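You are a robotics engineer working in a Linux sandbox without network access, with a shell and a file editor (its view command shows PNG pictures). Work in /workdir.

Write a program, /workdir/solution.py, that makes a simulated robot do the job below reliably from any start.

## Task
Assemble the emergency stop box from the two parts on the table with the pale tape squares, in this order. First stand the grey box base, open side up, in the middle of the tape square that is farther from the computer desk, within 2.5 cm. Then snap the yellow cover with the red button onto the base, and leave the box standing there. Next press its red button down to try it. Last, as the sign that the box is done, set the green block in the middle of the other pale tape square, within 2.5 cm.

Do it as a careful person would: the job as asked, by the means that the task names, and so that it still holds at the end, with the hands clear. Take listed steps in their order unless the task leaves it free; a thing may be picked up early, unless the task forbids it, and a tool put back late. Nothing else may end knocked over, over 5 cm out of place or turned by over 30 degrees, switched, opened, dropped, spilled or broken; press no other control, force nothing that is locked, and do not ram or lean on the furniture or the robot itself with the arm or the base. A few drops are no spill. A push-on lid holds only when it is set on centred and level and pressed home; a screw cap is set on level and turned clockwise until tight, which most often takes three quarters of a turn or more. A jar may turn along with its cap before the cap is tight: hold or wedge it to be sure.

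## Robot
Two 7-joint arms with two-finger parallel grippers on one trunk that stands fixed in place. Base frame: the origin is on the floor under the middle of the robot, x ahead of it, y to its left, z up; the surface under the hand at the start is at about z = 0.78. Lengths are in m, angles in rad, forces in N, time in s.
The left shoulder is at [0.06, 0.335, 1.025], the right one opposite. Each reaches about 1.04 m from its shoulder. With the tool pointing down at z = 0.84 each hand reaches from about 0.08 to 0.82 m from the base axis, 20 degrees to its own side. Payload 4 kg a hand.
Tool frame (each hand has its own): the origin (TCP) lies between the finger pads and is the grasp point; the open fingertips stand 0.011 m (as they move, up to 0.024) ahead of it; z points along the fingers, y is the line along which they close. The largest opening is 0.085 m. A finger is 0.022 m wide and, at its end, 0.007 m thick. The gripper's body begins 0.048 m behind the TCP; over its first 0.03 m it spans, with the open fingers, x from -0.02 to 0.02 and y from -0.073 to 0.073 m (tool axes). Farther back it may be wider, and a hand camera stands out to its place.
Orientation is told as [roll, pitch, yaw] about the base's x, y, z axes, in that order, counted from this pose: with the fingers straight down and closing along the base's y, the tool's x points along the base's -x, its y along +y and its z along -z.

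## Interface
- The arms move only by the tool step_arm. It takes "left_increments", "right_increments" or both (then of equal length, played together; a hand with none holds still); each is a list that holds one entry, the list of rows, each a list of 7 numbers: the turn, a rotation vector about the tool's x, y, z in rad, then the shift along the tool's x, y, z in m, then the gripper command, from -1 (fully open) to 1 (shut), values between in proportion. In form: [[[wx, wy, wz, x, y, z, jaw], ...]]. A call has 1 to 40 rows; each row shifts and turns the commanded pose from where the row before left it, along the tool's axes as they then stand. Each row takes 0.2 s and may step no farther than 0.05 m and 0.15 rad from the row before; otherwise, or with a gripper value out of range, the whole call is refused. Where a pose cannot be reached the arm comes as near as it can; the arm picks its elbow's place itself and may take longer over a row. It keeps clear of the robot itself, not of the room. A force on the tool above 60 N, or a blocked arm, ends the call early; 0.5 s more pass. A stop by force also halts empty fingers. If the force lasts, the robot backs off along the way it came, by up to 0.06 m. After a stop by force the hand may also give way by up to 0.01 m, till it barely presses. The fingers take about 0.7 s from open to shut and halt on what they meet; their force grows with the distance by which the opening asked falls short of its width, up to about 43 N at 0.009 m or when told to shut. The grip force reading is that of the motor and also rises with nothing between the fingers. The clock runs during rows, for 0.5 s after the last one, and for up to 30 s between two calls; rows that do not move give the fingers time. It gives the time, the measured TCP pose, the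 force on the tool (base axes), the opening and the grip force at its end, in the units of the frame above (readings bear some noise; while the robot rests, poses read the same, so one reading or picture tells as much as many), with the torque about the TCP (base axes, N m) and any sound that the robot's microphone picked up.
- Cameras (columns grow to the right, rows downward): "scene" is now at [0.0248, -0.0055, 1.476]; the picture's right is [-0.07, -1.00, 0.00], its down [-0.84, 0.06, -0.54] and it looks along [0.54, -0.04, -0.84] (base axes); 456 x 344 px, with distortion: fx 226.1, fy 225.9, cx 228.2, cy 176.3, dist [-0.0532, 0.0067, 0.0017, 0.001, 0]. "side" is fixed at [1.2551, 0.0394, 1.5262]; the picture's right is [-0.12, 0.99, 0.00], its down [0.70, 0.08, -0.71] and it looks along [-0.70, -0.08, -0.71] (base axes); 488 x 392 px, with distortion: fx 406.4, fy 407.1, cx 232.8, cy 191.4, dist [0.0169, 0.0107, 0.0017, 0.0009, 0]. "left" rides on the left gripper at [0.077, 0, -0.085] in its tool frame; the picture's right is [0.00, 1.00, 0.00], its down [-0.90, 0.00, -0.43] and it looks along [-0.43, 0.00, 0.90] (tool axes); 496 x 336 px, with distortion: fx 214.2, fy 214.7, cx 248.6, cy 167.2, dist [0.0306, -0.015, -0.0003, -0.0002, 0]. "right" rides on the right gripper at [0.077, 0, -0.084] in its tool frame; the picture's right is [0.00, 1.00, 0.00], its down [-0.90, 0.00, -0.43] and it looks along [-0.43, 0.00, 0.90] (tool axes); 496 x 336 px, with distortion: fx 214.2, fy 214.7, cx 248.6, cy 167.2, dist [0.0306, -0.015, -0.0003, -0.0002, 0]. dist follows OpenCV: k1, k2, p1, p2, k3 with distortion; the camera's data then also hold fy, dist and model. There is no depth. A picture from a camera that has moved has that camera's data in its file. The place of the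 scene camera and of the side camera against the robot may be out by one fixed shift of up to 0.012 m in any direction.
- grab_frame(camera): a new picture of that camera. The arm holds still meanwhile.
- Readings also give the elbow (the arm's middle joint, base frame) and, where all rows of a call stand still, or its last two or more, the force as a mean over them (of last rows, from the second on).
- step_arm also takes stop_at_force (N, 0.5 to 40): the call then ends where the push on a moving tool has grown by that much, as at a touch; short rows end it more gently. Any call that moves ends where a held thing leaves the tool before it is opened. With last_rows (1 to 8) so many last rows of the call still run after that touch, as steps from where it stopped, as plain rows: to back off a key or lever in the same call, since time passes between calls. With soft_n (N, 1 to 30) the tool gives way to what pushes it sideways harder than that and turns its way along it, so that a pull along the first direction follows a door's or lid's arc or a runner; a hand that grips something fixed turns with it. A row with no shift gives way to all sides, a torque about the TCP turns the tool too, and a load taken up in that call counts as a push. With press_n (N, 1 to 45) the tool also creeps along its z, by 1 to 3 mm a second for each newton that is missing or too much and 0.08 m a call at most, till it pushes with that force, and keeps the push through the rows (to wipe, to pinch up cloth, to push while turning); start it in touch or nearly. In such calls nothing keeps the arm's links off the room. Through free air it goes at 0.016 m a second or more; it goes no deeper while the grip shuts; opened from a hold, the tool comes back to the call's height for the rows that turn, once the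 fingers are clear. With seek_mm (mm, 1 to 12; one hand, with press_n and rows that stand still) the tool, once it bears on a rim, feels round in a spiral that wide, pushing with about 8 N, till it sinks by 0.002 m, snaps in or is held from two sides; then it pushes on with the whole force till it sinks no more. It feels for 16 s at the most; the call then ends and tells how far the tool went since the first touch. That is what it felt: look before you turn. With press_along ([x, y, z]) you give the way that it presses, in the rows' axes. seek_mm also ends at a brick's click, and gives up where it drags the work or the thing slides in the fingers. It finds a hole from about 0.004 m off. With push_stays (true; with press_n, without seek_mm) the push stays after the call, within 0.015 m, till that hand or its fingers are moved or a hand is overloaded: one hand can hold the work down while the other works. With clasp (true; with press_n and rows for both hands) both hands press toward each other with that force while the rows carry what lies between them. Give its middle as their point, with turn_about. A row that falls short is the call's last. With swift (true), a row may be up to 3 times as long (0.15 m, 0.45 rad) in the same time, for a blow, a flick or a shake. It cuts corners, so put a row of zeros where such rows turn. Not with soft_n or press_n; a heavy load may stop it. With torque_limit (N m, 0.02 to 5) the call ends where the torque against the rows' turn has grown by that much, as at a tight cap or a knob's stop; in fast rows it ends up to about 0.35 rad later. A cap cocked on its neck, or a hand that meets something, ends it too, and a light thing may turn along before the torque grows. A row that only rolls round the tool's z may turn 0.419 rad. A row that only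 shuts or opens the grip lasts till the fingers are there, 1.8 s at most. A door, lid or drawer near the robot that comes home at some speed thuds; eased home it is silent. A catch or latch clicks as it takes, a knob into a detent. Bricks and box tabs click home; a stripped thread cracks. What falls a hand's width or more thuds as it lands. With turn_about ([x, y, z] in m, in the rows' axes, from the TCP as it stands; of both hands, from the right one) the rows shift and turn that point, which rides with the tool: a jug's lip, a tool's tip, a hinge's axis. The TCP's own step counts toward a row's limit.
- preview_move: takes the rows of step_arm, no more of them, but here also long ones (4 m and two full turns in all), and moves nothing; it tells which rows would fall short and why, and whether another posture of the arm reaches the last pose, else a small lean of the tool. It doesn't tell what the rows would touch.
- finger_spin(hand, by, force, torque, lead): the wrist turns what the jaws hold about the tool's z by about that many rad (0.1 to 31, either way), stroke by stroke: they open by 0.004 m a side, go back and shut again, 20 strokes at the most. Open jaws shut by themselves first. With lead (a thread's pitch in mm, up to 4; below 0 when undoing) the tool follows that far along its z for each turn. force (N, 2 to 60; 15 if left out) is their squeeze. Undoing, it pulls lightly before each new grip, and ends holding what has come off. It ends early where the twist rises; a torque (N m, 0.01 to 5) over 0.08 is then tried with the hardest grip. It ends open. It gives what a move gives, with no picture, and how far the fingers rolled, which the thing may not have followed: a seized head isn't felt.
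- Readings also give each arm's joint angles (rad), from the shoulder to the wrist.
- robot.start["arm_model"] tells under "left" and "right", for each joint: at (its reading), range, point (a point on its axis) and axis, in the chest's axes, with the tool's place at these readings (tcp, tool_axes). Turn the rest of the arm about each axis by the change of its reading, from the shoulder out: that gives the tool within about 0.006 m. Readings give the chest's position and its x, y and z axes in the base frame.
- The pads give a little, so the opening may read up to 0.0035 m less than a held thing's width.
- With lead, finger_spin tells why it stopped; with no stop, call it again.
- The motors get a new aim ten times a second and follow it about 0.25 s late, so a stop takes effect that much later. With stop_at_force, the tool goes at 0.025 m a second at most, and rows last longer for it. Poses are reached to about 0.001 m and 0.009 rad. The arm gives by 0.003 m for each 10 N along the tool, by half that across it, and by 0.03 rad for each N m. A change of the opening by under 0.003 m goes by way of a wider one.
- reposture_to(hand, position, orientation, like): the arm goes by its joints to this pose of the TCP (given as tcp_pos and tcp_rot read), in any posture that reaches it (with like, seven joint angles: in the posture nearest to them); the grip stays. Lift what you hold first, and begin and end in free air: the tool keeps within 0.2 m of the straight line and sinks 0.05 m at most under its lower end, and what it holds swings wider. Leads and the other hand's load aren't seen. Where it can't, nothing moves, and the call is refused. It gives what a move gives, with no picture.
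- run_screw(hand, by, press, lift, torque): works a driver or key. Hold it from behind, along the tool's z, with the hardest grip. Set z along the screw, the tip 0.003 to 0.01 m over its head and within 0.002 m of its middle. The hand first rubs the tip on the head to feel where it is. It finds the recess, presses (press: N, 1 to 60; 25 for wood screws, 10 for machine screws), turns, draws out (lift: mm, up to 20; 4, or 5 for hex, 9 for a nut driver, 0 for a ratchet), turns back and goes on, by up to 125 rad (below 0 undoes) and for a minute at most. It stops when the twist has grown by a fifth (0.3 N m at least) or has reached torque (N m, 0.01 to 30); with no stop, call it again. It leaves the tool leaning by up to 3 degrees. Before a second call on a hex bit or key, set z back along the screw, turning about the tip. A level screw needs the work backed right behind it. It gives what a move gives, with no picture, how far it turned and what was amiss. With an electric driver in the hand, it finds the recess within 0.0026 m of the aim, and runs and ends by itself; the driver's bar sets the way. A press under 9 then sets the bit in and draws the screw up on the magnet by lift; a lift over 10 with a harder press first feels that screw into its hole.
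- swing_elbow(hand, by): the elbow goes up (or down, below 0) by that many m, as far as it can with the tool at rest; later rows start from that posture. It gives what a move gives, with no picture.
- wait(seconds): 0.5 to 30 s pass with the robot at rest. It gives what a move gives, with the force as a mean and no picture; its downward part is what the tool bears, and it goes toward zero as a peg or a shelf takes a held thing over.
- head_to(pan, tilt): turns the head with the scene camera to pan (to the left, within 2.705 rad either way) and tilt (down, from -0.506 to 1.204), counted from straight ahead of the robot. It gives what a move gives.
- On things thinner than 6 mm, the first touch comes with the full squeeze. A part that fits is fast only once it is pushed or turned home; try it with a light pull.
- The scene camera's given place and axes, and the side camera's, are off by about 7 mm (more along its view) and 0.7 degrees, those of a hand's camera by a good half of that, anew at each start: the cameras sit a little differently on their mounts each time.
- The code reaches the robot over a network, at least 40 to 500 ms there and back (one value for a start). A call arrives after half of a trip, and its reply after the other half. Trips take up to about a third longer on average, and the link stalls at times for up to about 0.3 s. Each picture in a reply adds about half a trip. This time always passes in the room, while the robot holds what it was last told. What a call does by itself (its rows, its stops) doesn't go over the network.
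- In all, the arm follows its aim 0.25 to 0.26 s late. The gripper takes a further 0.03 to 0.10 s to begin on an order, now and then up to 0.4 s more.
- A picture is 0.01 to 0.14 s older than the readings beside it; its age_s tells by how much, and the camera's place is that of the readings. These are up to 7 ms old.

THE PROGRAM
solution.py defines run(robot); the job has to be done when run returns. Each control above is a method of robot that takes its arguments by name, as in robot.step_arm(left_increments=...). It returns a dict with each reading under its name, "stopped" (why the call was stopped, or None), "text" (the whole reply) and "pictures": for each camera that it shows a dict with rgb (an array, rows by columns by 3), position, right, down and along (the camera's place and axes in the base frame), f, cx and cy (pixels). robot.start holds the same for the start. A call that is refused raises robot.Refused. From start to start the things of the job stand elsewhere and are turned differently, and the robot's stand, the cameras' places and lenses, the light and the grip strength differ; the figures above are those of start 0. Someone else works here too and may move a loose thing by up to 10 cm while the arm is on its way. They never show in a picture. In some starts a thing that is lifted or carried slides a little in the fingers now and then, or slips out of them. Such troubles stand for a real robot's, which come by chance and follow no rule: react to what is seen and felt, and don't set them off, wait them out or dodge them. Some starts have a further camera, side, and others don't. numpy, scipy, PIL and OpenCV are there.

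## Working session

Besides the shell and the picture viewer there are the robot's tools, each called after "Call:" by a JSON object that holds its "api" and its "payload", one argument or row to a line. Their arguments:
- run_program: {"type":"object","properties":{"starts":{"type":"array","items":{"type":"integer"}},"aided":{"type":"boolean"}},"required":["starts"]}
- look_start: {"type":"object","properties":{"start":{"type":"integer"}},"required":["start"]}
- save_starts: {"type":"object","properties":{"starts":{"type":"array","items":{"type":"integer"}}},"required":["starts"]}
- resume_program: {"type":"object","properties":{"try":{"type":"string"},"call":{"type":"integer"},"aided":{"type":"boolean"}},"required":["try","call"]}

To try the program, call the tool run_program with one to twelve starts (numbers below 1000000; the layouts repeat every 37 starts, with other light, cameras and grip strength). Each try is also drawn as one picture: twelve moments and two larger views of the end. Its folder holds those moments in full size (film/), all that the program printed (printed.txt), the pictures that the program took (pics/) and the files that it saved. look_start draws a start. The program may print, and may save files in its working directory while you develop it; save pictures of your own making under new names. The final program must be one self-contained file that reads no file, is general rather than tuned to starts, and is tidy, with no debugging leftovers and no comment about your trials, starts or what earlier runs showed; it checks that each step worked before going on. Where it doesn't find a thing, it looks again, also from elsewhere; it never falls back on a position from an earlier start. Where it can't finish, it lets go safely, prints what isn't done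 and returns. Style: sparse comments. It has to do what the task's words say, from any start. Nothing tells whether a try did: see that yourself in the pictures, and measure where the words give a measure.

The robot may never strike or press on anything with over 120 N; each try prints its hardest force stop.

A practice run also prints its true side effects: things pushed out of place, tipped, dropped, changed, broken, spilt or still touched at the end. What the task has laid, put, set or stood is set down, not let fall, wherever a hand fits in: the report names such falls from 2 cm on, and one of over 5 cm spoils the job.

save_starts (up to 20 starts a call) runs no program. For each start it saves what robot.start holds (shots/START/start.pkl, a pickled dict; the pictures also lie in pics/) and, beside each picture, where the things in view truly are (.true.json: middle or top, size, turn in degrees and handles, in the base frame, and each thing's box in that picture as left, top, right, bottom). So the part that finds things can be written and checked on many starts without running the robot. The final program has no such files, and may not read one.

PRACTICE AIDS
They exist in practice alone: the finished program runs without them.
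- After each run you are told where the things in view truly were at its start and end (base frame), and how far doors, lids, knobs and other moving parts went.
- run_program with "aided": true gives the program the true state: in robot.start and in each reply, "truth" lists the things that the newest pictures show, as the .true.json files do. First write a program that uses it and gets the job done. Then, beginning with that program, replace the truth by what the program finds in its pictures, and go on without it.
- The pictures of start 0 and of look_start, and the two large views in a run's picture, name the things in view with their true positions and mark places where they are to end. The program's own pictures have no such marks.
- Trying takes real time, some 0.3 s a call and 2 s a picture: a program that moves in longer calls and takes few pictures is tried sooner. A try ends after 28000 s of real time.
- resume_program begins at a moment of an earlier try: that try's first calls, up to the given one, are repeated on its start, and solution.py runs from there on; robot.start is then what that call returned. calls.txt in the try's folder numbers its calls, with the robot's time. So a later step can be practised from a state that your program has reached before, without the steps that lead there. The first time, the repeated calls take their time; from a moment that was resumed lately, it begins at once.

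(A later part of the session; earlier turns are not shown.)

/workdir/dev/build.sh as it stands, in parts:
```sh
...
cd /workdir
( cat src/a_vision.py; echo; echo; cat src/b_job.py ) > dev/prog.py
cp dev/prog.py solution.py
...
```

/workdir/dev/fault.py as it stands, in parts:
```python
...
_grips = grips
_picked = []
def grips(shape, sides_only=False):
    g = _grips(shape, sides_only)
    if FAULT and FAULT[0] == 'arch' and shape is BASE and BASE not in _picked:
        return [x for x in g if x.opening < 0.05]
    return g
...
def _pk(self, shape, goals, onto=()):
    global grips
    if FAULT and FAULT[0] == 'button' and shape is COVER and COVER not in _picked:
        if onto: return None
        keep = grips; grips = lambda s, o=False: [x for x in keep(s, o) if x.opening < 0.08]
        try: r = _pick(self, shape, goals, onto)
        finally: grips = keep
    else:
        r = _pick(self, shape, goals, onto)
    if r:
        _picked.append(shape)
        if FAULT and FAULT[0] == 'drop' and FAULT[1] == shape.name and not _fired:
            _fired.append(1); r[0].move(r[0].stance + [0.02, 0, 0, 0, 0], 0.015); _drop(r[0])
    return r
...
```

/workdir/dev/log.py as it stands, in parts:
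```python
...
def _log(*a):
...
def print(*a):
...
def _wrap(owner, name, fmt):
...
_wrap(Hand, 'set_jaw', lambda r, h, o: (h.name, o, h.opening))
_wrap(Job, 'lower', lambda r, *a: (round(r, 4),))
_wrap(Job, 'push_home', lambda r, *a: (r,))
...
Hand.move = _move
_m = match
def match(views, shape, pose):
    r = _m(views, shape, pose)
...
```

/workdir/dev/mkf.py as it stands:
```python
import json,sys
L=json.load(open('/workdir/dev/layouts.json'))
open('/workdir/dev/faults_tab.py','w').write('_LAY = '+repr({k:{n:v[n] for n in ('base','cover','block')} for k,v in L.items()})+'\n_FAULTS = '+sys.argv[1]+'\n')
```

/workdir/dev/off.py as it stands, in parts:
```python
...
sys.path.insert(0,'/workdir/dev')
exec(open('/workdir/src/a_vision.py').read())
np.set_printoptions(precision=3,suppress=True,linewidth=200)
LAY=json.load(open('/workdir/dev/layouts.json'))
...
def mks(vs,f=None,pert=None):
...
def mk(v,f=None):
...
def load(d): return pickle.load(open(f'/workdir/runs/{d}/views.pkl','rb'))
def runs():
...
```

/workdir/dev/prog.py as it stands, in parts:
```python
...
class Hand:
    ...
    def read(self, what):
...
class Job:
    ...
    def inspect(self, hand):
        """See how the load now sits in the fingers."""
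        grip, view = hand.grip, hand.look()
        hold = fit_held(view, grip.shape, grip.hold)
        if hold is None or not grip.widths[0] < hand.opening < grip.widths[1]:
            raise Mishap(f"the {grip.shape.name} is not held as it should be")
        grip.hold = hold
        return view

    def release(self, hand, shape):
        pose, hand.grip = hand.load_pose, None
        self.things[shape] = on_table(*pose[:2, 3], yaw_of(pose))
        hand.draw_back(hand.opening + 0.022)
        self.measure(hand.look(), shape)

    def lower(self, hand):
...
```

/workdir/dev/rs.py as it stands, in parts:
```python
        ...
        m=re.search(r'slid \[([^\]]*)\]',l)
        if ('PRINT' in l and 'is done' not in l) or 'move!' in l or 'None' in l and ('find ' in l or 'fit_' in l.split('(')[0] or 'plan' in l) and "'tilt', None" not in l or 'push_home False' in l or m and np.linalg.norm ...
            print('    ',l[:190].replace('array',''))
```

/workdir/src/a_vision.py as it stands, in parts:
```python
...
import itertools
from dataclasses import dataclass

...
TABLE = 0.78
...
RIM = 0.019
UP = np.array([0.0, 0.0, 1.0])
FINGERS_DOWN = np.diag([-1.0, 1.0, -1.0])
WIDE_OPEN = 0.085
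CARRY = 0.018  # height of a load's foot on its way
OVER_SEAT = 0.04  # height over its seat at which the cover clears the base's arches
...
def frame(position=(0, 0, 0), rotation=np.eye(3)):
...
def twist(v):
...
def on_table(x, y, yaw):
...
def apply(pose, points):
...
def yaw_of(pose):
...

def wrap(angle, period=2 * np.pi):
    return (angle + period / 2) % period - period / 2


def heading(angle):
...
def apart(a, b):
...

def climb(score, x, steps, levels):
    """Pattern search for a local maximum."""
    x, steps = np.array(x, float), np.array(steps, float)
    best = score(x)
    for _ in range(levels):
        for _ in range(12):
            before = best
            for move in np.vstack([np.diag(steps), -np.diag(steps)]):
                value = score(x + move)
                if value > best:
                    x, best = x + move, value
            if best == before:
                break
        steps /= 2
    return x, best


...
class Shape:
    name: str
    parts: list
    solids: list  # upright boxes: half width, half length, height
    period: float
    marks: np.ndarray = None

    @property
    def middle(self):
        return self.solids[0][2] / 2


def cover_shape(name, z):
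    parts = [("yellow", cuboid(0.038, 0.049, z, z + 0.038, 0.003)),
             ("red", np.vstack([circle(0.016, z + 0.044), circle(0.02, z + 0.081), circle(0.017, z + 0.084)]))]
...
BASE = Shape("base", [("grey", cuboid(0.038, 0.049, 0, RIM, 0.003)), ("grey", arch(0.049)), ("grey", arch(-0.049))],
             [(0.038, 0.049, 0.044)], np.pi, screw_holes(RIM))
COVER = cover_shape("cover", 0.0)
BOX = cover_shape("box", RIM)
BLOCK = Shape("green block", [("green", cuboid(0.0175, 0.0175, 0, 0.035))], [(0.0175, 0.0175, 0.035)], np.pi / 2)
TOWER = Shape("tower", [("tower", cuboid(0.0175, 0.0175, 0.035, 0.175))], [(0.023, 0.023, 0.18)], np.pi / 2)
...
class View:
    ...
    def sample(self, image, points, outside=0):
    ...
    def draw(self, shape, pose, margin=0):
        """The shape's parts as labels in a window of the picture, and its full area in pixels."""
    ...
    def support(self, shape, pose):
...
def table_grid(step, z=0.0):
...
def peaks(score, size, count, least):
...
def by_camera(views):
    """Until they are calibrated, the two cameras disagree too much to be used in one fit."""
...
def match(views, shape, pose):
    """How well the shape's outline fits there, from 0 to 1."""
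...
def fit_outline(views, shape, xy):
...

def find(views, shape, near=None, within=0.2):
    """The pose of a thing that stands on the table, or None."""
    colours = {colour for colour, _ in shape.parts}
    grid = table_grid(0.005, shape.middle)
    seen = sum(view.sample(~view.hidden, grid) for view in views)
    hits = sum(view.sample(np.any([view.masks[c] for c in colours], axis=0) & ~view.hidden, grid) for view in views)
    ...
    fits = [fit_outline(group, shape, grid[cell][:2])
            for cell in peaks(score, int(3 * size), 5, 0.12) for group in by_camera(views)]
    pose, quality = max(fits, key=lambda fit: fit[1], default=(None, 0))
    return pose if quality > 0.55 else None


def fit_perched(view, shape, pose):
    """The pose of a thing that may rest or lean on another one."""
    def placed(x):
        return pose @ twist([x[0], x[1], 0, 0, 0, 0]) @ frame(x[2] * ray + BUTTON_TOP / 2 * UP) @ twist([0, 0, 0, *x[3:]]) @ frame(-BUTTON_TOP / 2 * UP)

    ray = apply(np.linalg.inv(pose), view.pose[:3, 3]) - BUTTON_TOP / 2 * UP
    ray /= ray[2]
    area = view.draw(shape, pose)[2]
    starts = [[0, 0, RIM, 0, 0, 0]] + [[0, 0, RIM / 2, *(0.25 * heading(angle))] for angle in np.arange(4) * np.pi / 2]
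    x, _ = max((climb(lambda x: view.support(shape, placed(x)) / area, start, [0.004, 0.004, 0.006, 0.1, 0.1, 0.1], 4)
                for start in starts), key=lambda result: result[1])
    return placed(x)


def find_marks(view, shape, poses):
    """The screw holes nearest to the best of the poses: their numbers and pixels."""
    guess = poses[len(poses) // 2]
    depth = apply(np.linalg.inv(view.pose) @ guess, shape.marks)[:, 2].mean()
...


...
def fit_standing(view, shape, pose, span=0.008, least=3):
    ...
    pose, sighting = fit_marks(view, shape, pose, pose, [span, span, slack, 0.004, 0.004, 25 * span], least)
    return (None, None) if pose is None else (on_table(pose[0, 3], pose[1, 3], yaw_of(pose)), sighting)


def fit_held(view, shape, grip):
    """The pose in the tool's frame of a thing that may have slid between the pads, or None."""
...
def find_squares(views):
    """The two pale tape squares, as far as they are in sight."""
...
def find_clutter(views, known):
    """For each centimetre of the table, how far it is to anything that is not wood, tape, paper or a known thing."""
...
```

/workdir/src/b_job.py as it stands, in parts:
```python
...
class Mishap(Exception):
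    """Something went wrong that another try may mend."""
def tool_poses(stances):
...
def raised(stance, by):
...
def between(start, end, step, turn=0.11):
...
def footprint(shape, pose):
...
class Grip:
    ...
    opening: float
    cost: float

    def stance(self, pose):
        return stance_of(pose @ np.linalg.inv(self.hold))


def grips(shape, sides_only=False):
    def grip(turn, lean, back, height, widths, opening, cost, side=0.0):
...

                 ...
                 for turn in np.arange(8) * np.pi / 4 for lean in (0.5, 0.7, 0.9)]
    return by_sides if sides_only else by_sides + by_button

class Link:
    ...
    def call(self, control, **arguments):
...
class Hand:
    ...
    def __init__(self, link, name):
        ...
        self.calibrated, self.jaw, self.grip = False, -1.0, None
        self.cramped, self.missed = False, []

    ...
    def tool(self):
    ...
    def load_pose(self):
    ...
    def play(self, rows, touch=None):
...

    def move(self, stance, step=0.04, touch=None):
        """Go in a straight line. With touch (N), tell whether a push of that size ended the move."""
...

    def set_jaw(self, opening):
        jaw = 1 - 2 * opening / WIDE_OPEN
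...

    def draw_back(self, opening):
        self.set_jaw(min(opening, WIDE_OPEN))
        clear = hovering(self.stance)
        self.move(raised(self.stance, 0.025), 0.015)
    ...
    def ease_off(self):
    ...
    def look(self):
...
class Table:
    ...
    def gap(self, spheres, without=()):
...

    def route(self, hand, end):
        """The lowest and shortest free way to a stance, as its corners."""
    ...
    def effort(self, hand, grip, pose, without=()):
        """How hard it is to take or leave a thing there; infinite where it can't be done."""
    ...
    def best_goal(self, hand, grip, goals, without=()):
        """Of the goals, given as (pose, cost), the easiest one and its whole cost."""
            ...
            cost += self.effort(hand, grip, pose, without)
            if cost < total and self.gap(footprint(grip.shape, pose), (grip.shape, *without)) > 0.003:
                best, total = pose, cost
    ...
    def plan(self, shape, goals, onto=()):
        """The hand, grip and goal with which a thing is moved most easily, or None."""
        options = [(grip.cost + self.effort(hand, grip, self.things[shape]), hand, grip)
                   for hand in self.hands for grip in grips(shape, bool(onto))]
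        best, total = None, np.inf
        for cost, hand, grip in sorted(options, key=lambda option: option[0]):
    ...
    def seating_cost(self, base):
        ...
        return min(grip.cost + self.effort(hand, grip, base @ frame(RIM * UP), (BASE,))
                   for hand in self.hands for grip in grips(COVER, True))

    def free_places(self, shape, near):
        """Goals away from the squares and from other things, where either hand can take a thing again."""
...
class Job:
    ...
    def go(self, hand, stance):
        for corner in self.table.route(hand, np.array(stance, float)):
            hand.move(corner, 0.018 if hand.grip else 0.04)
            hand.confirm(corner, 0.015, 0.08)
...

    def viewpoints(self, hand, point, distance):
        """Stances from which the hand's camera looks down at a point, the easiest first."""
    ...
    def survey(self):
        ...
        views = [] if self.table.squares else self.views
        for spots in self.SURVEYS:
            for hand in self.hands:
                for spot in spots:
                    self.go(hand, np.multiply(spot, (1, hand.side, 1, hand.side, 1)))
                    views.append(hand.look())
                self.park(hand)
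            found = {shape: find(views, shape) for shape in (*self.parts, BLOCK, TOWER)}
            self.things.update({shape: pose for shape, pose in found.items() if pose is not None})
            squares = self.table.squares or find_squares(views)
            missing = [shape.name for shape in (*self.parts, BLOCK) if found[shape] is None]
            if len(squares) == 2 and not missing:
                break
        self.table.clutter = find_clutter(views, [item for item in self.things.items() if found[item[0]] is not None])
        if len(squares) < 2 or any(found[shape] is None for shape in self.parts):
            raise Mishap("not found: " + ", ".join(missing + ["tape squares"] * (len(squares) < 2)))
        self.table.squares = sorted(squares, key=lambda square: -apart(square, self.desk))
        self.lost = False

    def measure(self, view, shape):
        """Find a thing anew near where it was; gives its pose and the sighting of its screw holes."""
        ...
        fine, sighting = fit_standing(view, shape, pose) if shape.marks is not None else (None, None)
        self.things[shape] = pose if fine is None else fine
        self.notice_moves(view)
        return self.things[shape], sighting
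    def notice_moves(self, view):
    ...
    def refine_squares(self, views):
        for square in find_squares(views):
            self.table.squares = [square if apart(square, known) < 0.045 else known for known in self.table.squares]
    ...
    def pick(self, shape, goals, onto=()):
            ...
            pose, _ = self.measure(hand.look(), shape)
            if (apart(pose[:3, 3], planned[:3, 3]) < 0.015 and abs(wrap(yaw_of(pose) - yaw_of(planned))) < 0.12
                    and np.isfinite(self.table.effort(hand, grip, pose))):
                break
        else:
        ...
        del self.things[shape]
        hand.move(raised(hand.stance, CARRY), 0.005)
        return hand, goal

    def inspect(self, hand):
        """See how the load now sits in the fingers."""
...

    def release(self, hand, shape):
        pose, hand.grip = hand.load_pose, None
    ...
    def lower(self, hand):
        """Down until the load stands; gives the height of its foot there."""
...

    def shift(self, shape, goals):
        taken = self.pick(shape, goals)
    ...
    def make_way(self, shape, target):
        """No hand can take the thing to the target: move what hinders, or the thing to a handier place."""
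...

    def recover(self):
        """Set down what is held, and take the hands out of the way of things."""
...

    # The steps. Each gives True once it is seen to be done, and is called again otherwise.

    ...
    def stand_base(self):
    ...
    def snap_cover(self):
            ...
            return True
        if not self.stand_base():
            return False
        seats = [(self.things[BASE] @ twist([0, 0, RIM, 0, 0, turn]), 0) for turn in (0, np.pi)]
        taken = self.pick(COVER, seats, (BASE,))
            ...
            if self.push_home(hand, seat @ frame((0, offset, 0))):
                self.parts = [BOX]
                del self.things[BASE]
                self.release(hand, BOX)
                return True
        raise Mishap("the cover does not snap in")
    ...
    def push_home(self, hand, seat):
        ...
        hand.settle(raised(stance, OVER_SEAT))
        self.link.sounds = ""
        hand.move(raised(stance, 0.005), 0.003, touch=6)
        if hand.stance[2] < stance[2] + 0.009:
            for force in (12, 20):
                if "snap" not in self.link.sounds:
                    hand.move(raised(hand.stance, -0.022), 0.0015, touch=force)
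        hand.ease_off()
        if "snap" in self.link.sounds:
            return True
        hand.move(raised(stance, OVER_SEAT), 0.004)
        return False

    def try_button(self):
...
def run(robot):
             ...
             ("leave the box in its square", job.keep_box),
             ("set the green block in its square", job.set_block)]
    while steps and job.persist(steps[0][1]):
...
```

View /workdir/dev/m1.png

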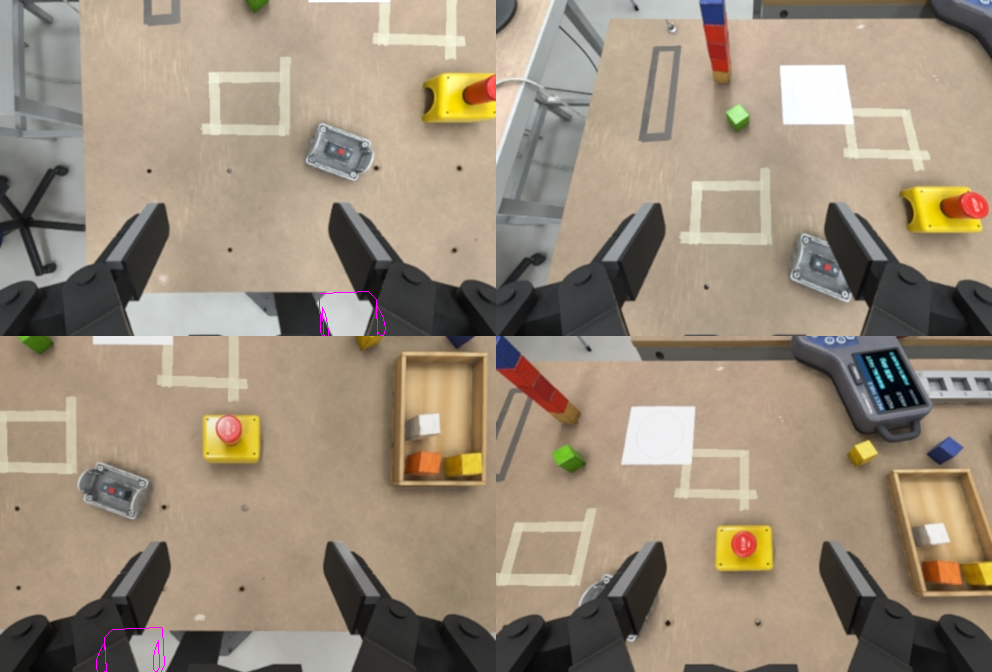

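```bash
cd /workdir; cat > dev/t5.py <<'E'
exec(open('/workdir/dev/off.py').read())
from multiprocessing import Pool
def cands(views,shape):
    colours = {colour for colour, _ in shape.parts}
    grid = table_grid(0.005, shape.middle)
    seen = sum(view.sample(~view.hidden, grid) for view in views)
    hits = sum(view.sample(np.any([view.masks[c] for c in colours], axis=0) & ~view.hidden, grid) for view in views)
    size = shape.solids[0][0] / 0.005
    share = hits / np.maximum(seen, 1)
    score = ndimage.gaussian_filter(share, 0.5 * size) - ndimage.gaussian_filter(share, 1.5 * size)
    return [(k,g,*fit_outline(g, shape, grid[cell][:2])) for k,cell in enumerate(peaks(score, int(3 * size), 8, 0.12)) for g in by_camera(views)]
def red(g,p):
    x,y=np.mgrid[-0.01:0.0101:0.002,-0.01:0.0101:0.002]
    pts=apply(p,np.dstack([x,y,0*x+0.028]))
    return min(float(v.sample(v.tint[...,0],pts).min()) for v in g)
def job(a):
    s,d=a
    W=mks(load(d)[:4]);o=LAY[str(s%37)];out=[]
    for sh,n in ((BASE,'base'),(COVER,'cover'),(BLOCK,'block')):
        C=cands(W,sh);t=[c for c in C if apart(c[2][:3,3],o[n])<0.03];f=[c for c in C if apart(c[2][:3,3],o[n])>=0.03]
        out.append(f"{n} rank {[c[0] for c in t][:1]} true {[round(c[3],2) for c in t]} false {max([round(c[3],2) for c in f]+[0])}")
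        if sh is BASE: out.append(f"red {[round(red(c[1],c[2]),2) for c in t]} vs {min([round(red(c[1],c[2]),2) for c in f if c[3]>0.45]+[0])}")
    return s,' | '.join(out)
with Pool(2) as P:
    for r in P.map(job,sorted(runs().items())): print(*r)
E
OMP_NUM_THREADS=1 python3 dev/t5.py
```

```text
0 base rank [1] true [0.73, 0.64] false 0.63 | red [-0.61, 0.0] vs 0.0 | cover rank [0] true [0.33, 0.94] false 0.31 | block rank [0] true [0.81, 0.9] false 0
3 base rank [0] true [0.9, 0.92] false 0.65 | red [-0.54, -0.81] vs 0.0 | cover rank [0] true [0.84, 0.95] false 0.38 | block rank [0] true [0.82, 0.84] false 0
6 base rank [0] true [0.94, 0.93] false 0.62 | red [-0.55, -0.87] vs 0.0 | cover rank [0] true [0.84, 0.9] false 0.41 | block rank [0] true [0.87, 0.89] false 0
7 base rank [0] true [0.88, 0.95] false 0.74 | red [-0.73, -0.86] vs 0.0 | cover rank [0] true [0.77, 0.88] false 0.34 | block rank [0] true [0.86] false 0.09
8 base rank [0] true [0.91, 0.91] false 0.83 | red [-0.64, -0.8] vs 0.0 | cover rank [0] true [0.92, 0.93] false 0.35 | block rank [0] true [0.84, 0.91] false 0
9 base rank [0] true [0.93, 0.92] false 0.66 | red [-0.64, -0.32] vs 0.0 | cover rank [0] true [0.84, 0.92] false 0.36 | block rank [0] true [0.88, 0.86] false 0
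10 base rank [0] true [0.91, 0.9] false 0.64 | red [-0.53, -0.87] vs 0.0 | cover rank [0] true [0.76, 0.94] false 0.35 | block rank [0] true [0.64, 0.0] false 0
13 base rank [0] true [0.79, 0.88] false 0.58 | red [-0.84, -0.85] vs 0.0 | cover rank [0] true [0.84, 0.89] false 0.36 | block rank [0] true [0.82, 0.9] false 0
17 base rank [0] true [0.88, 0.91] false 0.9 | red [-0.48, -0.81] vs 0.0 | cover rank [0] true [0.87, 0.93] false 0.37 | block rank [0] true [0.86, 0.87] false 0
20 base rank [0] true [0.91, 0.91] false 0.86 | red [-0.71, -0.89] vs 0.0 | cover rank [0] true [0.85, 0.94] false 0.34 | block rank [0] true [0.78, 0.85] false 0
25 base rank [0] true [0.95, 0.0] false 0.7 | red [-0.73, 0.0] vs 0.0 | cover rank [0] true [0.85, 0.92] false 0.36 | block rank [0] true [0.86, 0.86] false 0
31 base rank [0] true [0.89, 0.91] false 0.91 | red [-0.7, -0.77] vs 0.0 | cover rank [0] true [0.83, 0.94] false 0.35 | block rank [0] true [0.89, 0.87] false 0
35 base rank [0] true [0.9, 0.92] false 0.81 | red [-0.42, -0.83] vs 0.0 | cover rank [1] true [0.79, 0.89] false 0.45 | block rank [0] true [0.8, 0.89] false 0
38 base rank [0] true [0.92, 0.91] false 0.63 | red [-0.78, -0.63] vs -0.09 | cover rank [0] true [0.4, 0.92] false 0.34 | block rank [0] true [0.86, 0.83] false 0
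39 base rank [0] true [0.92, 0.92] false 0.7 | red [-0.75, -0.76] vs 0.0 | cover rank [0] true [0.83, 0.95] false 0.39 | block rank [0] true [0.85, 0.9] false 0
41 base rank [0] true [0.89, 0.35] false 0.77 | red [-0.57, 0.0] vs 0.0 | cover rank [0] true [0.72, 0.93] false 0.36 | block rank [0] true [0.8, 0.85] false 0
42 base rank [0] true [0.89, 0.94] false 0.64 | red [-0.68, -0.82] vs 0.0 | cover rank [0] true [0.82, 0.95] false 0.43 | block rank [0] true [0.86, 0.94] false 0
44 base rank [0] true [0.93, 0.92] false 0.73 | red [-0.7, -0.9] vs 0.0 | cover rank [0] true [0.84, 0.89] false 0.33 | block rank [0] true [0.9, 0.21] false 0
46 base rank [0] true [0.91, 0.9] false 0.76 | red [-0.61, -0.49] vs 0.0 | cover rank [0] true [0.81, 0.9] false 0.34 | block rank [0] true [0.88, 0.83] false 0
47 base rank [0] true [0.9, 0.91] false 0.66 | red [-0.56, -0.81] vs 0.0 | cover rank [0] true [0.77, 0.92] false 0.35 | block rank [0] true [0.72, 0.0] false 0
48 base rank [2] true [0.94, 0.93] false 0.6 | red [-0.44, -0.77] vs 0.0 | cover rank [0] true [0.82, 0.94] false 0.39 | block rank [0] true [0.9, 0.88] false 0
49 base rank [0] true [0.91, 0.93] false 0.65 | red [-0.81, -0.81] vs 0.0 | cover rank [0] true [0.84, 0.95] false 0.43 | block rank [0] true [0.8, 0.87] false 0
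51 base rank [0] true [0.94, 0.92] false 0.94 | red [-0.76, -0.74] vs 0.0 | cover rank [0] true [0.81, 0.88] false 0.46 | block rank [0] true [0.83, 0.89] false 0
54 base rank [0] true [0.92, 0.89] false 0.88 | red [-0.51, -0.77] vs 0.0 | cover rank [0] true [0.91, 0.92] false 0.37 | block rank [0] true [0.89, 0.85] false 0
55 base rank [0] true [0.91, 0.84] false 0.64 | red [-0.27, -0.73] vs 0.0 | cover rank [0] true [0.87, 0.85] false 0.33 | block rank [0] true [0.93, 0.81] false 0
```

```bash
cd /workdir; python3 - <<'E'
def rep(a,b):
    global s
    assert s.count(a)==1,(s.count(a),a)
    s=s.replace(a,b)
p='src/a_vision.py'; s=open(p).read()
rep('''            for cell in peaks(score, int(3 * size), 5, 0.12) for group in by_camera(views)]
    pose, quality = max(fits, key=lambda fit: fit[1], default=(None, 0))
    return pose if quality > 0.55 else None
''','''            for cell in peaks(score, int(3 * size), 8, 0.12) for group in by_camera(views)]
    fits = [fit for fit in fits if shape is not BASE or shows_actuator(views, fit[0])]
    pose, quality = max(fits, key=lambda fit: fit[1], default=(None, 0))
    return pose if quality > (0.55 if near is None else 0.48) else None
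''')
rep('''def find(views, shape''','''def shows_actuator(views, pose):
    """The small red actuator in its middle tells the base from other grey things."""
    x, y = np.mgrid[-0.01:0.011:0.002, -0.01:0.011:0.002]
    points = apply(pose, np.dstack([x, y, np.full(x.shape, 0.028)]))
    return any(view.sample(view.tint[..., 0], points).min() < -0.18 for view in views)


def find(views, shape''')
a=s.index("def fit_perched"); b=s.index("def find_marks")
s=s[:a]+'''def fit_perched(view, shape, pose):
    """The pose of a thing that may rest or lean on the base instead of standing on the table."""
    centre = frame(shape.solids[0][2] * UP)
    sight = apply(np.linalg.inv(pose @ centre), view.pose[:3, 3])
    area = view.draw(shape, pose)[2]

    def placed(x):
        return pose @ centre @ twist([*(x[0], x[1], 0) + x[2] * sight / sight[2], *x[3:]]) @ np.linalg.inv(centre)

    starts = [[0, 0, RIM, 0, 0, 0]] + [[0, 0, RIM / 2, *0.25 * heading(angle)] for angle in np.arange(4) * np.pi / 2]
    x, _ = max((climb(lambda x: view.support(shape, placed(x)) / area, start, [0.004, 0.004, 0.006, 0.1, 0.1, 0.1], 4)
                for start in starts), key=lambda result: result[1])
    better = match([view], shape, placed(x)) > match([view], shape, pose) + 0.07
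    return placed(x) if better and is_perched(placed(x)) else pose


'''+s[b:]
rep('''def climb(score''','''def is_perched(pose):
    return pose[2, 3] > TABLE + 0.008 or pose[2, 2] < np.cos(0.12)


def alike(a, b, distance, angle):
    offset = np.linalg.inv(a) @ b
    return np.linalg.norm(offset[:3, 3]) < distance and Rotation.from_matrix(offset[:3, :3]).magnitude() < angle


def climb(score''')
rep('''def wrap(angle''','''def grounded(pose):
    return on_table(pose[0, 3], pose[1, 3], yaw_of(pose))


def wrap(angle''')
rep("(on_table(pose[0, 3], pose[1, 3], yaw_of(pose)), sighting)","(grounded(pose), sighting)")
open(p,'w').write(s)

p='src/b_job.py'; s=open(p).read()
rep('''    cost: float

    def stance''','''    cost: float

    @property
    def by_sides(self):
        return self.opening == WIDE_OPEN

    def stance''')
rep("def grips(shape, sides_only=False):","def grips(shape):")
rep("return by_sides if sides_only else by_sides + by_button","return by_sides + by_button")
rep('''        self.cramped, self.missed = False, []''','''        self.stuck, self.missed = False, []''')
rep('''    @property
    def opening(self):''','''    @property
    def cramped(self):
        angles = np.array(self.read("joint angles"))
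        return self.stuck or angles[[1, 5]].min() < 0 or abs(angles[[0, 2, 4]]).max() > 2

    @property
    def opening(self):''')
a=s.index("    def move(self, stance"); b=s.index("    def set_jaw")
s=s[:a]+'''    def rows_to(self, stance, step):
        poses = tool_poses(between(self.stance, stance, step))
        roll = Rotation.from_matrix(poses[0, :3, :3].T @ self.tool[:3, :3]).as_rotvec()
        fading = np.maximum(1 - np.arange(len(poses)) * 0.03 / max(np.linalg.norm(roll), 0.03), 0)
        poses[:, :3, :3] = poses[:, :3, :3] @ Rotation.from_rotvec(np.outer(fading, roll)).as_matrix()
        steps = np.linalg.inv(poses[:-1]) @ poses[1:]
        turns = Rotation.from_matrix(steps[:, :3, :3]).as_rotvec()
        return np.c_[turns, steps[:, :3, 3], np.full(len(steps), self.jaw)].tolist()

    def move(self, stance, step=0.04, touch=None):
        """Go in a straight line. With touch (N), tell whether a push of that size ended the move."""
        for _ in range(5):
            rows = self.rows_to(stance, step)
            if self.play(rows[:40], touch):
                return True
            if len(rows) <= 40:
                break
        return False

    def travel(self, stance):
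        preview = self.link.robot.preview_move(**{f"{self.name}_increments": [self.rows_to(stance, 0.045)[:40]]})
        if "would fall short" not in preview["text"]:
            self.move(stance, 0.018 if self.grip else 0.04)
        self.confirm(stance, 0.015, 0.08)

    def is_at(self, stance, distance, angle):
        return alike(tool_poses(stance)[0], self.tool, distance, angle)

    def settle(self, stance):
        for _ in range(3):
            if not self.is_at(stance, 0.0012, 0.01):
                self.move(stance, 0.015)
        self.confirm(stance, 0.003, 0.02)

    def confirm(self, stance, distance, angle):
        if not self.is_at(stance, distance, angle):
            self.stuck = True
            self.missed.append(stance)
            raise Mishap(f"the {self.name} hand falls short of its place")

    def reposture(self):
        self.move(raised(self.stance, max(self.parking[2] - self.stance[2], 0)))
        self.stuck, tool = False, tool_poses(self.parking)[0]
        self.link.call("reposture_to", hand=self.name, position=tool[:3, 3].tolist(), like=self.ELBOW_UP,
                       orientation=Rotation.from_matrix(tool[:3, :3] @ FINGERS_DOWN).as_euler("xyz").tolist())

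'''+s[b:]
rep('''        options = [(grip.cost + self.effort(hand, grip, self.things[shape]), hand, grip)
                   for hand in self.hands for grip in grips(shape, bool(onto))]
''','''        pose = self.things[shape]
        options = [(grip.cost + self.effort(hand, grip, pose), hand, grip) for hand in self.hands for grip in grips(shape)
                   if not (is_perched(pose) if grip.by_sides else onto)]
''')
rep("for grip in grips(COVER, True))","for grip in grips(COVER) if grip.by_sides)")
rep('''    def route(self, hand, end):''','''    def is_free(self, shape, pose, without=()):
        return self.gap(footprint(shape, pose), (shape, *without)) > 0.003

    def route(self, hand, end):''')
rep("self.gap(footprint(grip.shape, pose), (grip.shape, *without)) > 0.003:","self.is_free(grip.shape, pose, without):")
a=s.index("            hand.move(corner, 0.018"); b=s.index("    def viewpoints")
s=s[:a]+'''            hand.travel(corner)

    def park(self, hand):
        if not hand.cramped and not hand.is_at(hand.parking, 0.02, 0.1):
            self.go(hand, hand.parking)
        if hand.cramped:
            hand.reposture()

    def reach(self, hand, stance, opening=WIDE_OPEN):
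        self.park(self.hands[1 - self.hands.index(hand)])
        if hand.cramped:
            hand.reposture()
        hand.set_jaw(opening)
        self.go(hand, stance)

'''+s[b:]
a=s.index("        for spots in self.SURVEYS:"); b=s.index("    def measure(")
s=s[:a]+'''        for spots in self.SURVEYS:
            for hand, spot in itertools.product(self.hands, spots):
                self.reach(hand, np.multiply(spot, (1, hand.side, 1, hand.side, 1)))
                views.append(hand.look())
            found = {shape: pose for shape in (*self.parts, BLOCK, TOWER) if (pose := find(views, shape)) is not None}
            squares = self.table.squares or find_squares(views)
            if len(squares) == 2 and all(shape in found for shape in (*self.parts, BLOCK)):
                break
        self.things.update(found)
        self.table.clutter = find_clutter(views, list(self.things.items()))
        missing = [shape.name for shape in self.parts if shape not in self.things] + ["tape squares"] * (len(squares) < 2)
        if missing:
            raise Mishap("not found: " + ", ".join(missing))
        self.table.squares = sorted(squares, key=lambda square: -apart(square, self.desk))
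        self.lost = False

'''+s[b:]
rep('''        self.things[shape] = pose if fine is None else fine
''','''        pose = pose if fine is None else fine
        if shape is COVER and apart(pose[:3, 3], self.things[BASE][:3, 3]) < 0.12:
            pose = fit_perched(view, shape, pose)
        self.things[shape] = pose
''')
rep('''        for square in find_squares(views):''','''        for square in find_squares([view for view in views if view.hand.calibrated]):''')
rep('''            if (apart(pose[:3, 3], planned[:3, 3]) < 0.015 and abs(wrap(yaw_of(pose) - yaw_of(planned))) < 0.12
                    and np.isfinite(self.table.effort(hand, grip, pose))):
''','''            if alike(pose, planned, 0.012, 0.12) and np.isfinite(self.table.effort(hand, grip, pose)):
''')
rep('''        hand.move(raised(hand.stance, CARRY), 0.005)
        return hand, goal
''','''        self.lift(hand, is_perched(pose))
        return hand, goal

    def lift(self, hand, off_base):
        height = RIM + OVER_SEAT if off_base else CARRY
        hand.move(raised(hand.stance, TABLE + height - hand.load_pose[2, 3]), 0.005)
''')
a=s.index("    def release(self"); b=s.index("    def shift(self")
s=s[:a]+'''    def has_snapped(self, hand):
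        return hand.grip.shape is COVER and "snap" in self.link.sounds

    def release(self, hand):
        shape, pose = hand.grip.shape, grounded(hand.load_pose)
        if self.has_snapped(hand):
            shape, pose, self.parts = BOX, self.things.pop(BASE), [BOX]
        self.things[shape], hand.grip = pose, None
        hand.draw_back()
        self.measure(hand.look(), shape)

    def place(self, hand, goal):
        grip = hand.grip
        self.go(hand, raised(grip.stance(goal), CARRY))
        self.notice_moves(self.inspect(hand))
        if self.table.gap(footprint(grip.shape, goal)) < 0:
            raise Mishap(f"something has come into the way of the {grip.shape.name}")
        hand.settle(raised(grip.stance(goal), CARRY))
        hand.lower()
        self.release(hand)

'''+s[b:]
rep('''    def draw_back(self, opening):
        self.set_jaw(min(opening, WIDE_OPEN))
''','''    def lower(self):
        """Down until the load stands."""
        self.move(raised(self.stance, TABLE - 0.012 - self.load_pose[2, 3]), 0.0025, touch=2.5)
        self.ease_off()

    def draw_back(self):
        self.set_jaw(min(self.opening + 0.022, WIDE_OPEN))
''')
a=s.index("    def recover(self"); b=s.index("    # The steps.")
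s=s[:a]+'''    def put_down(self, hand):
        grip = hand.grip
        hold = fit_held(hand.look(), grip.shape, grip.hold)
        if hold is None:
            return
        grip.hold, here = hold, hand.load_pose
        if not self.table.is_free(grip.shape, grounded(hand.load_pose)):
            goal, _ = self.table.best_goal(hand, grip, self.table.free_places(grip.shape, here[:3, 3]))
            if goal is not None and not hand.stuck:
                self.lift(hand, self.table.gap(footprint(grip.shape, grounded(here))) < -0.003)
                self.go(hand, raised(grip.stance(goal), CARRY))
        hand.lower()

    def recover(self):
        """Set down what is held, and take the hands out of the way of things."""
        for hand in self.hands:
            if hand.grip:
                if hand.opening > hand.grip.widths[0] and not self.has_snapped(hand):
                    self.put_down(hand)
                self.release(hand)
            elif hand.stance[2] < TABLE + 0.125:
                hand.draw_back()

'''+s[b:]
rep('''        if not self.stand_base():
            return False
''','''        if is_perched(self.things[COVER]):
            self.make_way(COVER, self.table.squares[0])
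            return False
        if not self.stand_base():
            return False
        self.link.sounds = ""
''')
rep('''                self.parts = [BOX]
                del self.things[BASE]
                self.release(hand, BOX)
''','''                self.release(hand)
''')
rep('''        self.link.sounds = ""
        hand.move(raised(stance, 0.005), 0.003, touch=6)''','''        hand.move(raised(stance, 0.005), 0.003, touch=6)''')
rep('''                if "snap" not in self.link.sounds:''','''                if not self.has_snapped(hand):''')
rep('''        if "snap" in self.link.sounds:
            return True
        hand.move(raised(stance, OVER_SEAT), 0.004)
        return False
''','''        if not self.has_snapped(hand):
            self.lift(hand, True)
        return self.has_snapped(hand)
''')
rep('''             ("set the green block in its square", job.set_block)]''','''             ("set the green block in its square", job.set_block),
             ("see that the box is still in its square", job.keep_box)]''')
open(p,'w').write(s)

p='dev/log.py'; s=open(p).read()
rep("_wrap(Job, 'lower', lambda r, *a: (round(r, 4),))","_wrap(Hand, 'lower', lambda r, h: (round(h.load_pose[2, 3] - TABLE, 4),))\n_wrap(Hand, 'reposture', lambda r, h: (h.name, h.read('joint angles')))\n_wrap(None, 'fit_perched', lambda r, v, sh, p: (is_perched(r), r[:3, 3], r[2, 2]))")
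rep('''_m = match
''','''_tv = Hand.travel
def _travel(self, stance):
    _pv = self.link.robot.preview_move
    try: _tv(self, stance)
    except Mishap:
        _log('   travel!', self.name, self.stance, stance, self.read('joint angles'), _pv(**{f"{self.name}_increments": [self.rows_to(stance, 0.045)[:40]]})['text']); raise
Hand.travel = _travel
_m = match
''')
open(p,'w').write(s)
p='dev/fault.py'; s=open(p).read()
rep("def grips(shape, sides_only=False):\n    g = _grips(shape, sides_only)","def grips(shape):\n    g = _grips(shape)")
rep("lambda s, o=False: [x for x in keep(s, o) if","lambda s: [x for x in keep(s) if")
open(p,'w').write(s)
p='dev/rs.py'; s=open(p).read()
rep("or 'move!' in l","or 'move!' in l or 'travel!' in l or 'reposture' in l or 'perched True' in l or 'FAULT' in l")
rep("l[:190]","l[:330 if 'travel!' in l else 170]")
open(p,'w').write(s)
E
sed -n '/^class Job/,$p' src/b_job.py | grep -n "put_down" ; python3 dev/t3.py | cut -c1-150 | head -20; python3 - <<'E'
exec(open('/workdir/dev/off.py').read())
import re
bad=0;n=0
for s,d in sorted(runs().items()):
    L=open(f'runs/{d}/log.txt').read().split('\n');V=None
    for l in L:
        m=re.search(r'find base #(\d+) \(',l)
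        if m and int(m.group(1))>3 and s!=7:
            V=V or load(d);v=V[int(m.group(1))];t=v['truth']['switch box base']
            n+=1
            if not shows_actuator([mk(v)],on_table(*t['centre'][:2],0)): print(d,l[:120]);bad+=1
print(n,bad)
E
```

```text
213:    def put_down(self, hand):
231:                    self.put_down(hand)
0 170.3 true z 0.021 tilt 2 | fit z 0.018 tilt 2 btn err [ 0.906 -0.26  -2.259] match 0.77 -> 0.94 marks None 0.6s
0 174.3 true z 0.021 tilt 2 | fit z 0.019 tilt 2 btn err [ 0.446 -0.534 -1.509] match 0.77 -> 0.95 marks None 0.5s
0 186.4 true z 0.021 tilt 3 | fit z 0.018 tilt 2 btn err [ 0.211 -0.338 -3.259] match 0.77 -> 0.95 marks None 0.7s
0 198.4 true z 0.021 tilt 2 | fit z 0.019 tilt 2 btn err [-0.145  0.142 -2.509] match 0.76 -> 0.94 marks None 0.5s
6 153.7 true z 0.020 tilt 2 | fit z 0.018 tilt 3 btn err [ 1.453  0.001 -2.523] match 0.76 -> 0.95 marks None 0.5s
6 157.2 true z 0.020 tilt 2 | fit z 0.017 tilt 3 btn err [ 1.247 -0.208 -3.281] match 0.77 -> 0.95 marks None 0.5s
6 168.7 true z 0.020 tilt 2 | fit z 0.017 tilt 3 btn err [ 0.259 -0.406 -3.031] match 0.76 -> 0.94 marks None 0.6s
6 179.3 true z 0.020 tilt 2 | fit z 0.016 tilt 3 btn err [ 0.519 -0.986 -3.781] match 0.76 -> 0.94 marks None 0.5s
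8 170.5 true z 0.009 tilt 15 | fit z 0.008 tilt 15 btn err [ 0.037  0.994 -1.302] match 0.71 -> 0.91 marks 3 0.6s
8 174.8 true z 0.009 tilt 15 | fit z 0.006 tilt 15 btn err [ 0.345  0.886 -2.795] match 0.72 -> 0.94 marks 3 0.6s
8 182.0 true z 0.009 tilt 15 | fit z 0.010 tilt 16 btn err [-0.629  0.587  0.097] match 0.69 -> 0.87 marks None 0.7s
8 191.4 true z 0.009 tilt 15 | fit z 0.005 tilt 14 btn err [-0.125  0.215  0.348] match 0.73 -> 0.94 marks 3 0.6s
9 185.1 true z 0.009 tilt 16 | fit z 0.010 tilt 17 btn err [ 0.6   -1.342 -1.305] match 0.58 -> 0.79 marks None 0.5s
9 195.1 true z 0.009 tilt 16 | fit z 0.009 tilt 17 btn err [ 0.825 -1.589 -2.034] match 0.64 -> 0.81 marks 3 0.6s
9 205.5 true z 0.009 tilt 15 | fit z 0.010 tilt 14 btn err [ 0.35  -1.606  1.02 ] match 0.68 -> 0.87 marks None 0.8s
9 212.1 true z 0.009 tilt 15 | fit z 0.007 tilt 16 btn err [ 0.955 -1.683 -2.121] match 0.70 -> 0.87 marks 3 0.7s
25 167.4 true z 0.000 tilt 0 | fit z 0.000 tilt 0 btn err [-0.5 -0.5  0. ] match 0.93 -> 0.93 marks 4 0.5s
25 170.6 true z 0.000 tilt 0 | fit z 0.000 tilt 0 btn err [-1.  0.  0.] match 0.92 -> 0.92 marks 4 0.5s
25 180.2 true z 0.000 tilt 0 | fit z 0.000 tilt 0 btn err [ 0. -1.  0.] match 0.87 -> 0.87 marks 4 0.7s
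25 207.4 true z 0.019 tilt 0 | fit z 0.018 tilt 2 btn err [ 1.398 -0.352 -1.268] match 0.76 -> 0.92 marks None 0.6s
013_start47  101.5 find base #11 (array([ 0.5,  1. , -0.9]), 'tilt', 0, [0.648, 0.245, 0.802]) 0.79
170 1
```

```bash
cd /workdir; python3 - <<'E'
def rep(a,b):
    global s
    assert s.count(a)==1,(s.count(a),a)
    s=s.replace(a,b)
p='src/b_job.py'; s=open(p).read()
rep('''        grip.hold, here = hold, hand.load_pose
        if not self.table.is_free(grip.shape, grounded(hand.load_pose)):
            goal, _ = self.table.best_goal(hand, grip, self.table.free_places(grip.shape, here[:3, 3]))
            if goal is not None and not hand.stuck:
                self.lift(hand, self.table.gap(footprint(grip.shape, grounded(here))) < -0.003)
                self.go(hand, raised(grip.stance(goal), CARRY))
''','''        grip.hold = hold
        below = grounded(hand.load_pose)
        if not self.table.is_free(grip.shape, below):
            goal, _ = self.table.best_goal(hand, grip, self.table.free_places(grip.shape, below[:3, 3]))
            with suppress(Mishap):
                if goal is not None:
                    self.lift(hand, self.table.gap(footprint(grip.shape, below)) < -0.003)
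                    self.go(hand, raised(grip.stance(goal), CARRY))
''')
open(p,'w').write(s)
p='src/a_vision.py'; s=open(p).read()
rep("from dataclasses","from contextlib import suppress\nfrom dataclasses")
open(p,'w').write(s)
E
python3 dev/mkf.py "{0:('cover',0,0,0.04),6:('cover',0.008,0,0.04),7:('cover',0.025,0,0.038),8:('cover',-0.05,0,0.035),9:('cover',0.07,0,0.032),12:('cover',0,0,0.027),15:('cover',-0.035,0,0.036),16:('cover',0.09,0,0.029)}"
dev/build.sh dev/log.py dev/faults_tab.py dev/fault.py; python3 -m pyflakes dev/prog.py 2>/dev/null; python3 --version
```

```text
1405 solution.py
Python 3.13.15
```

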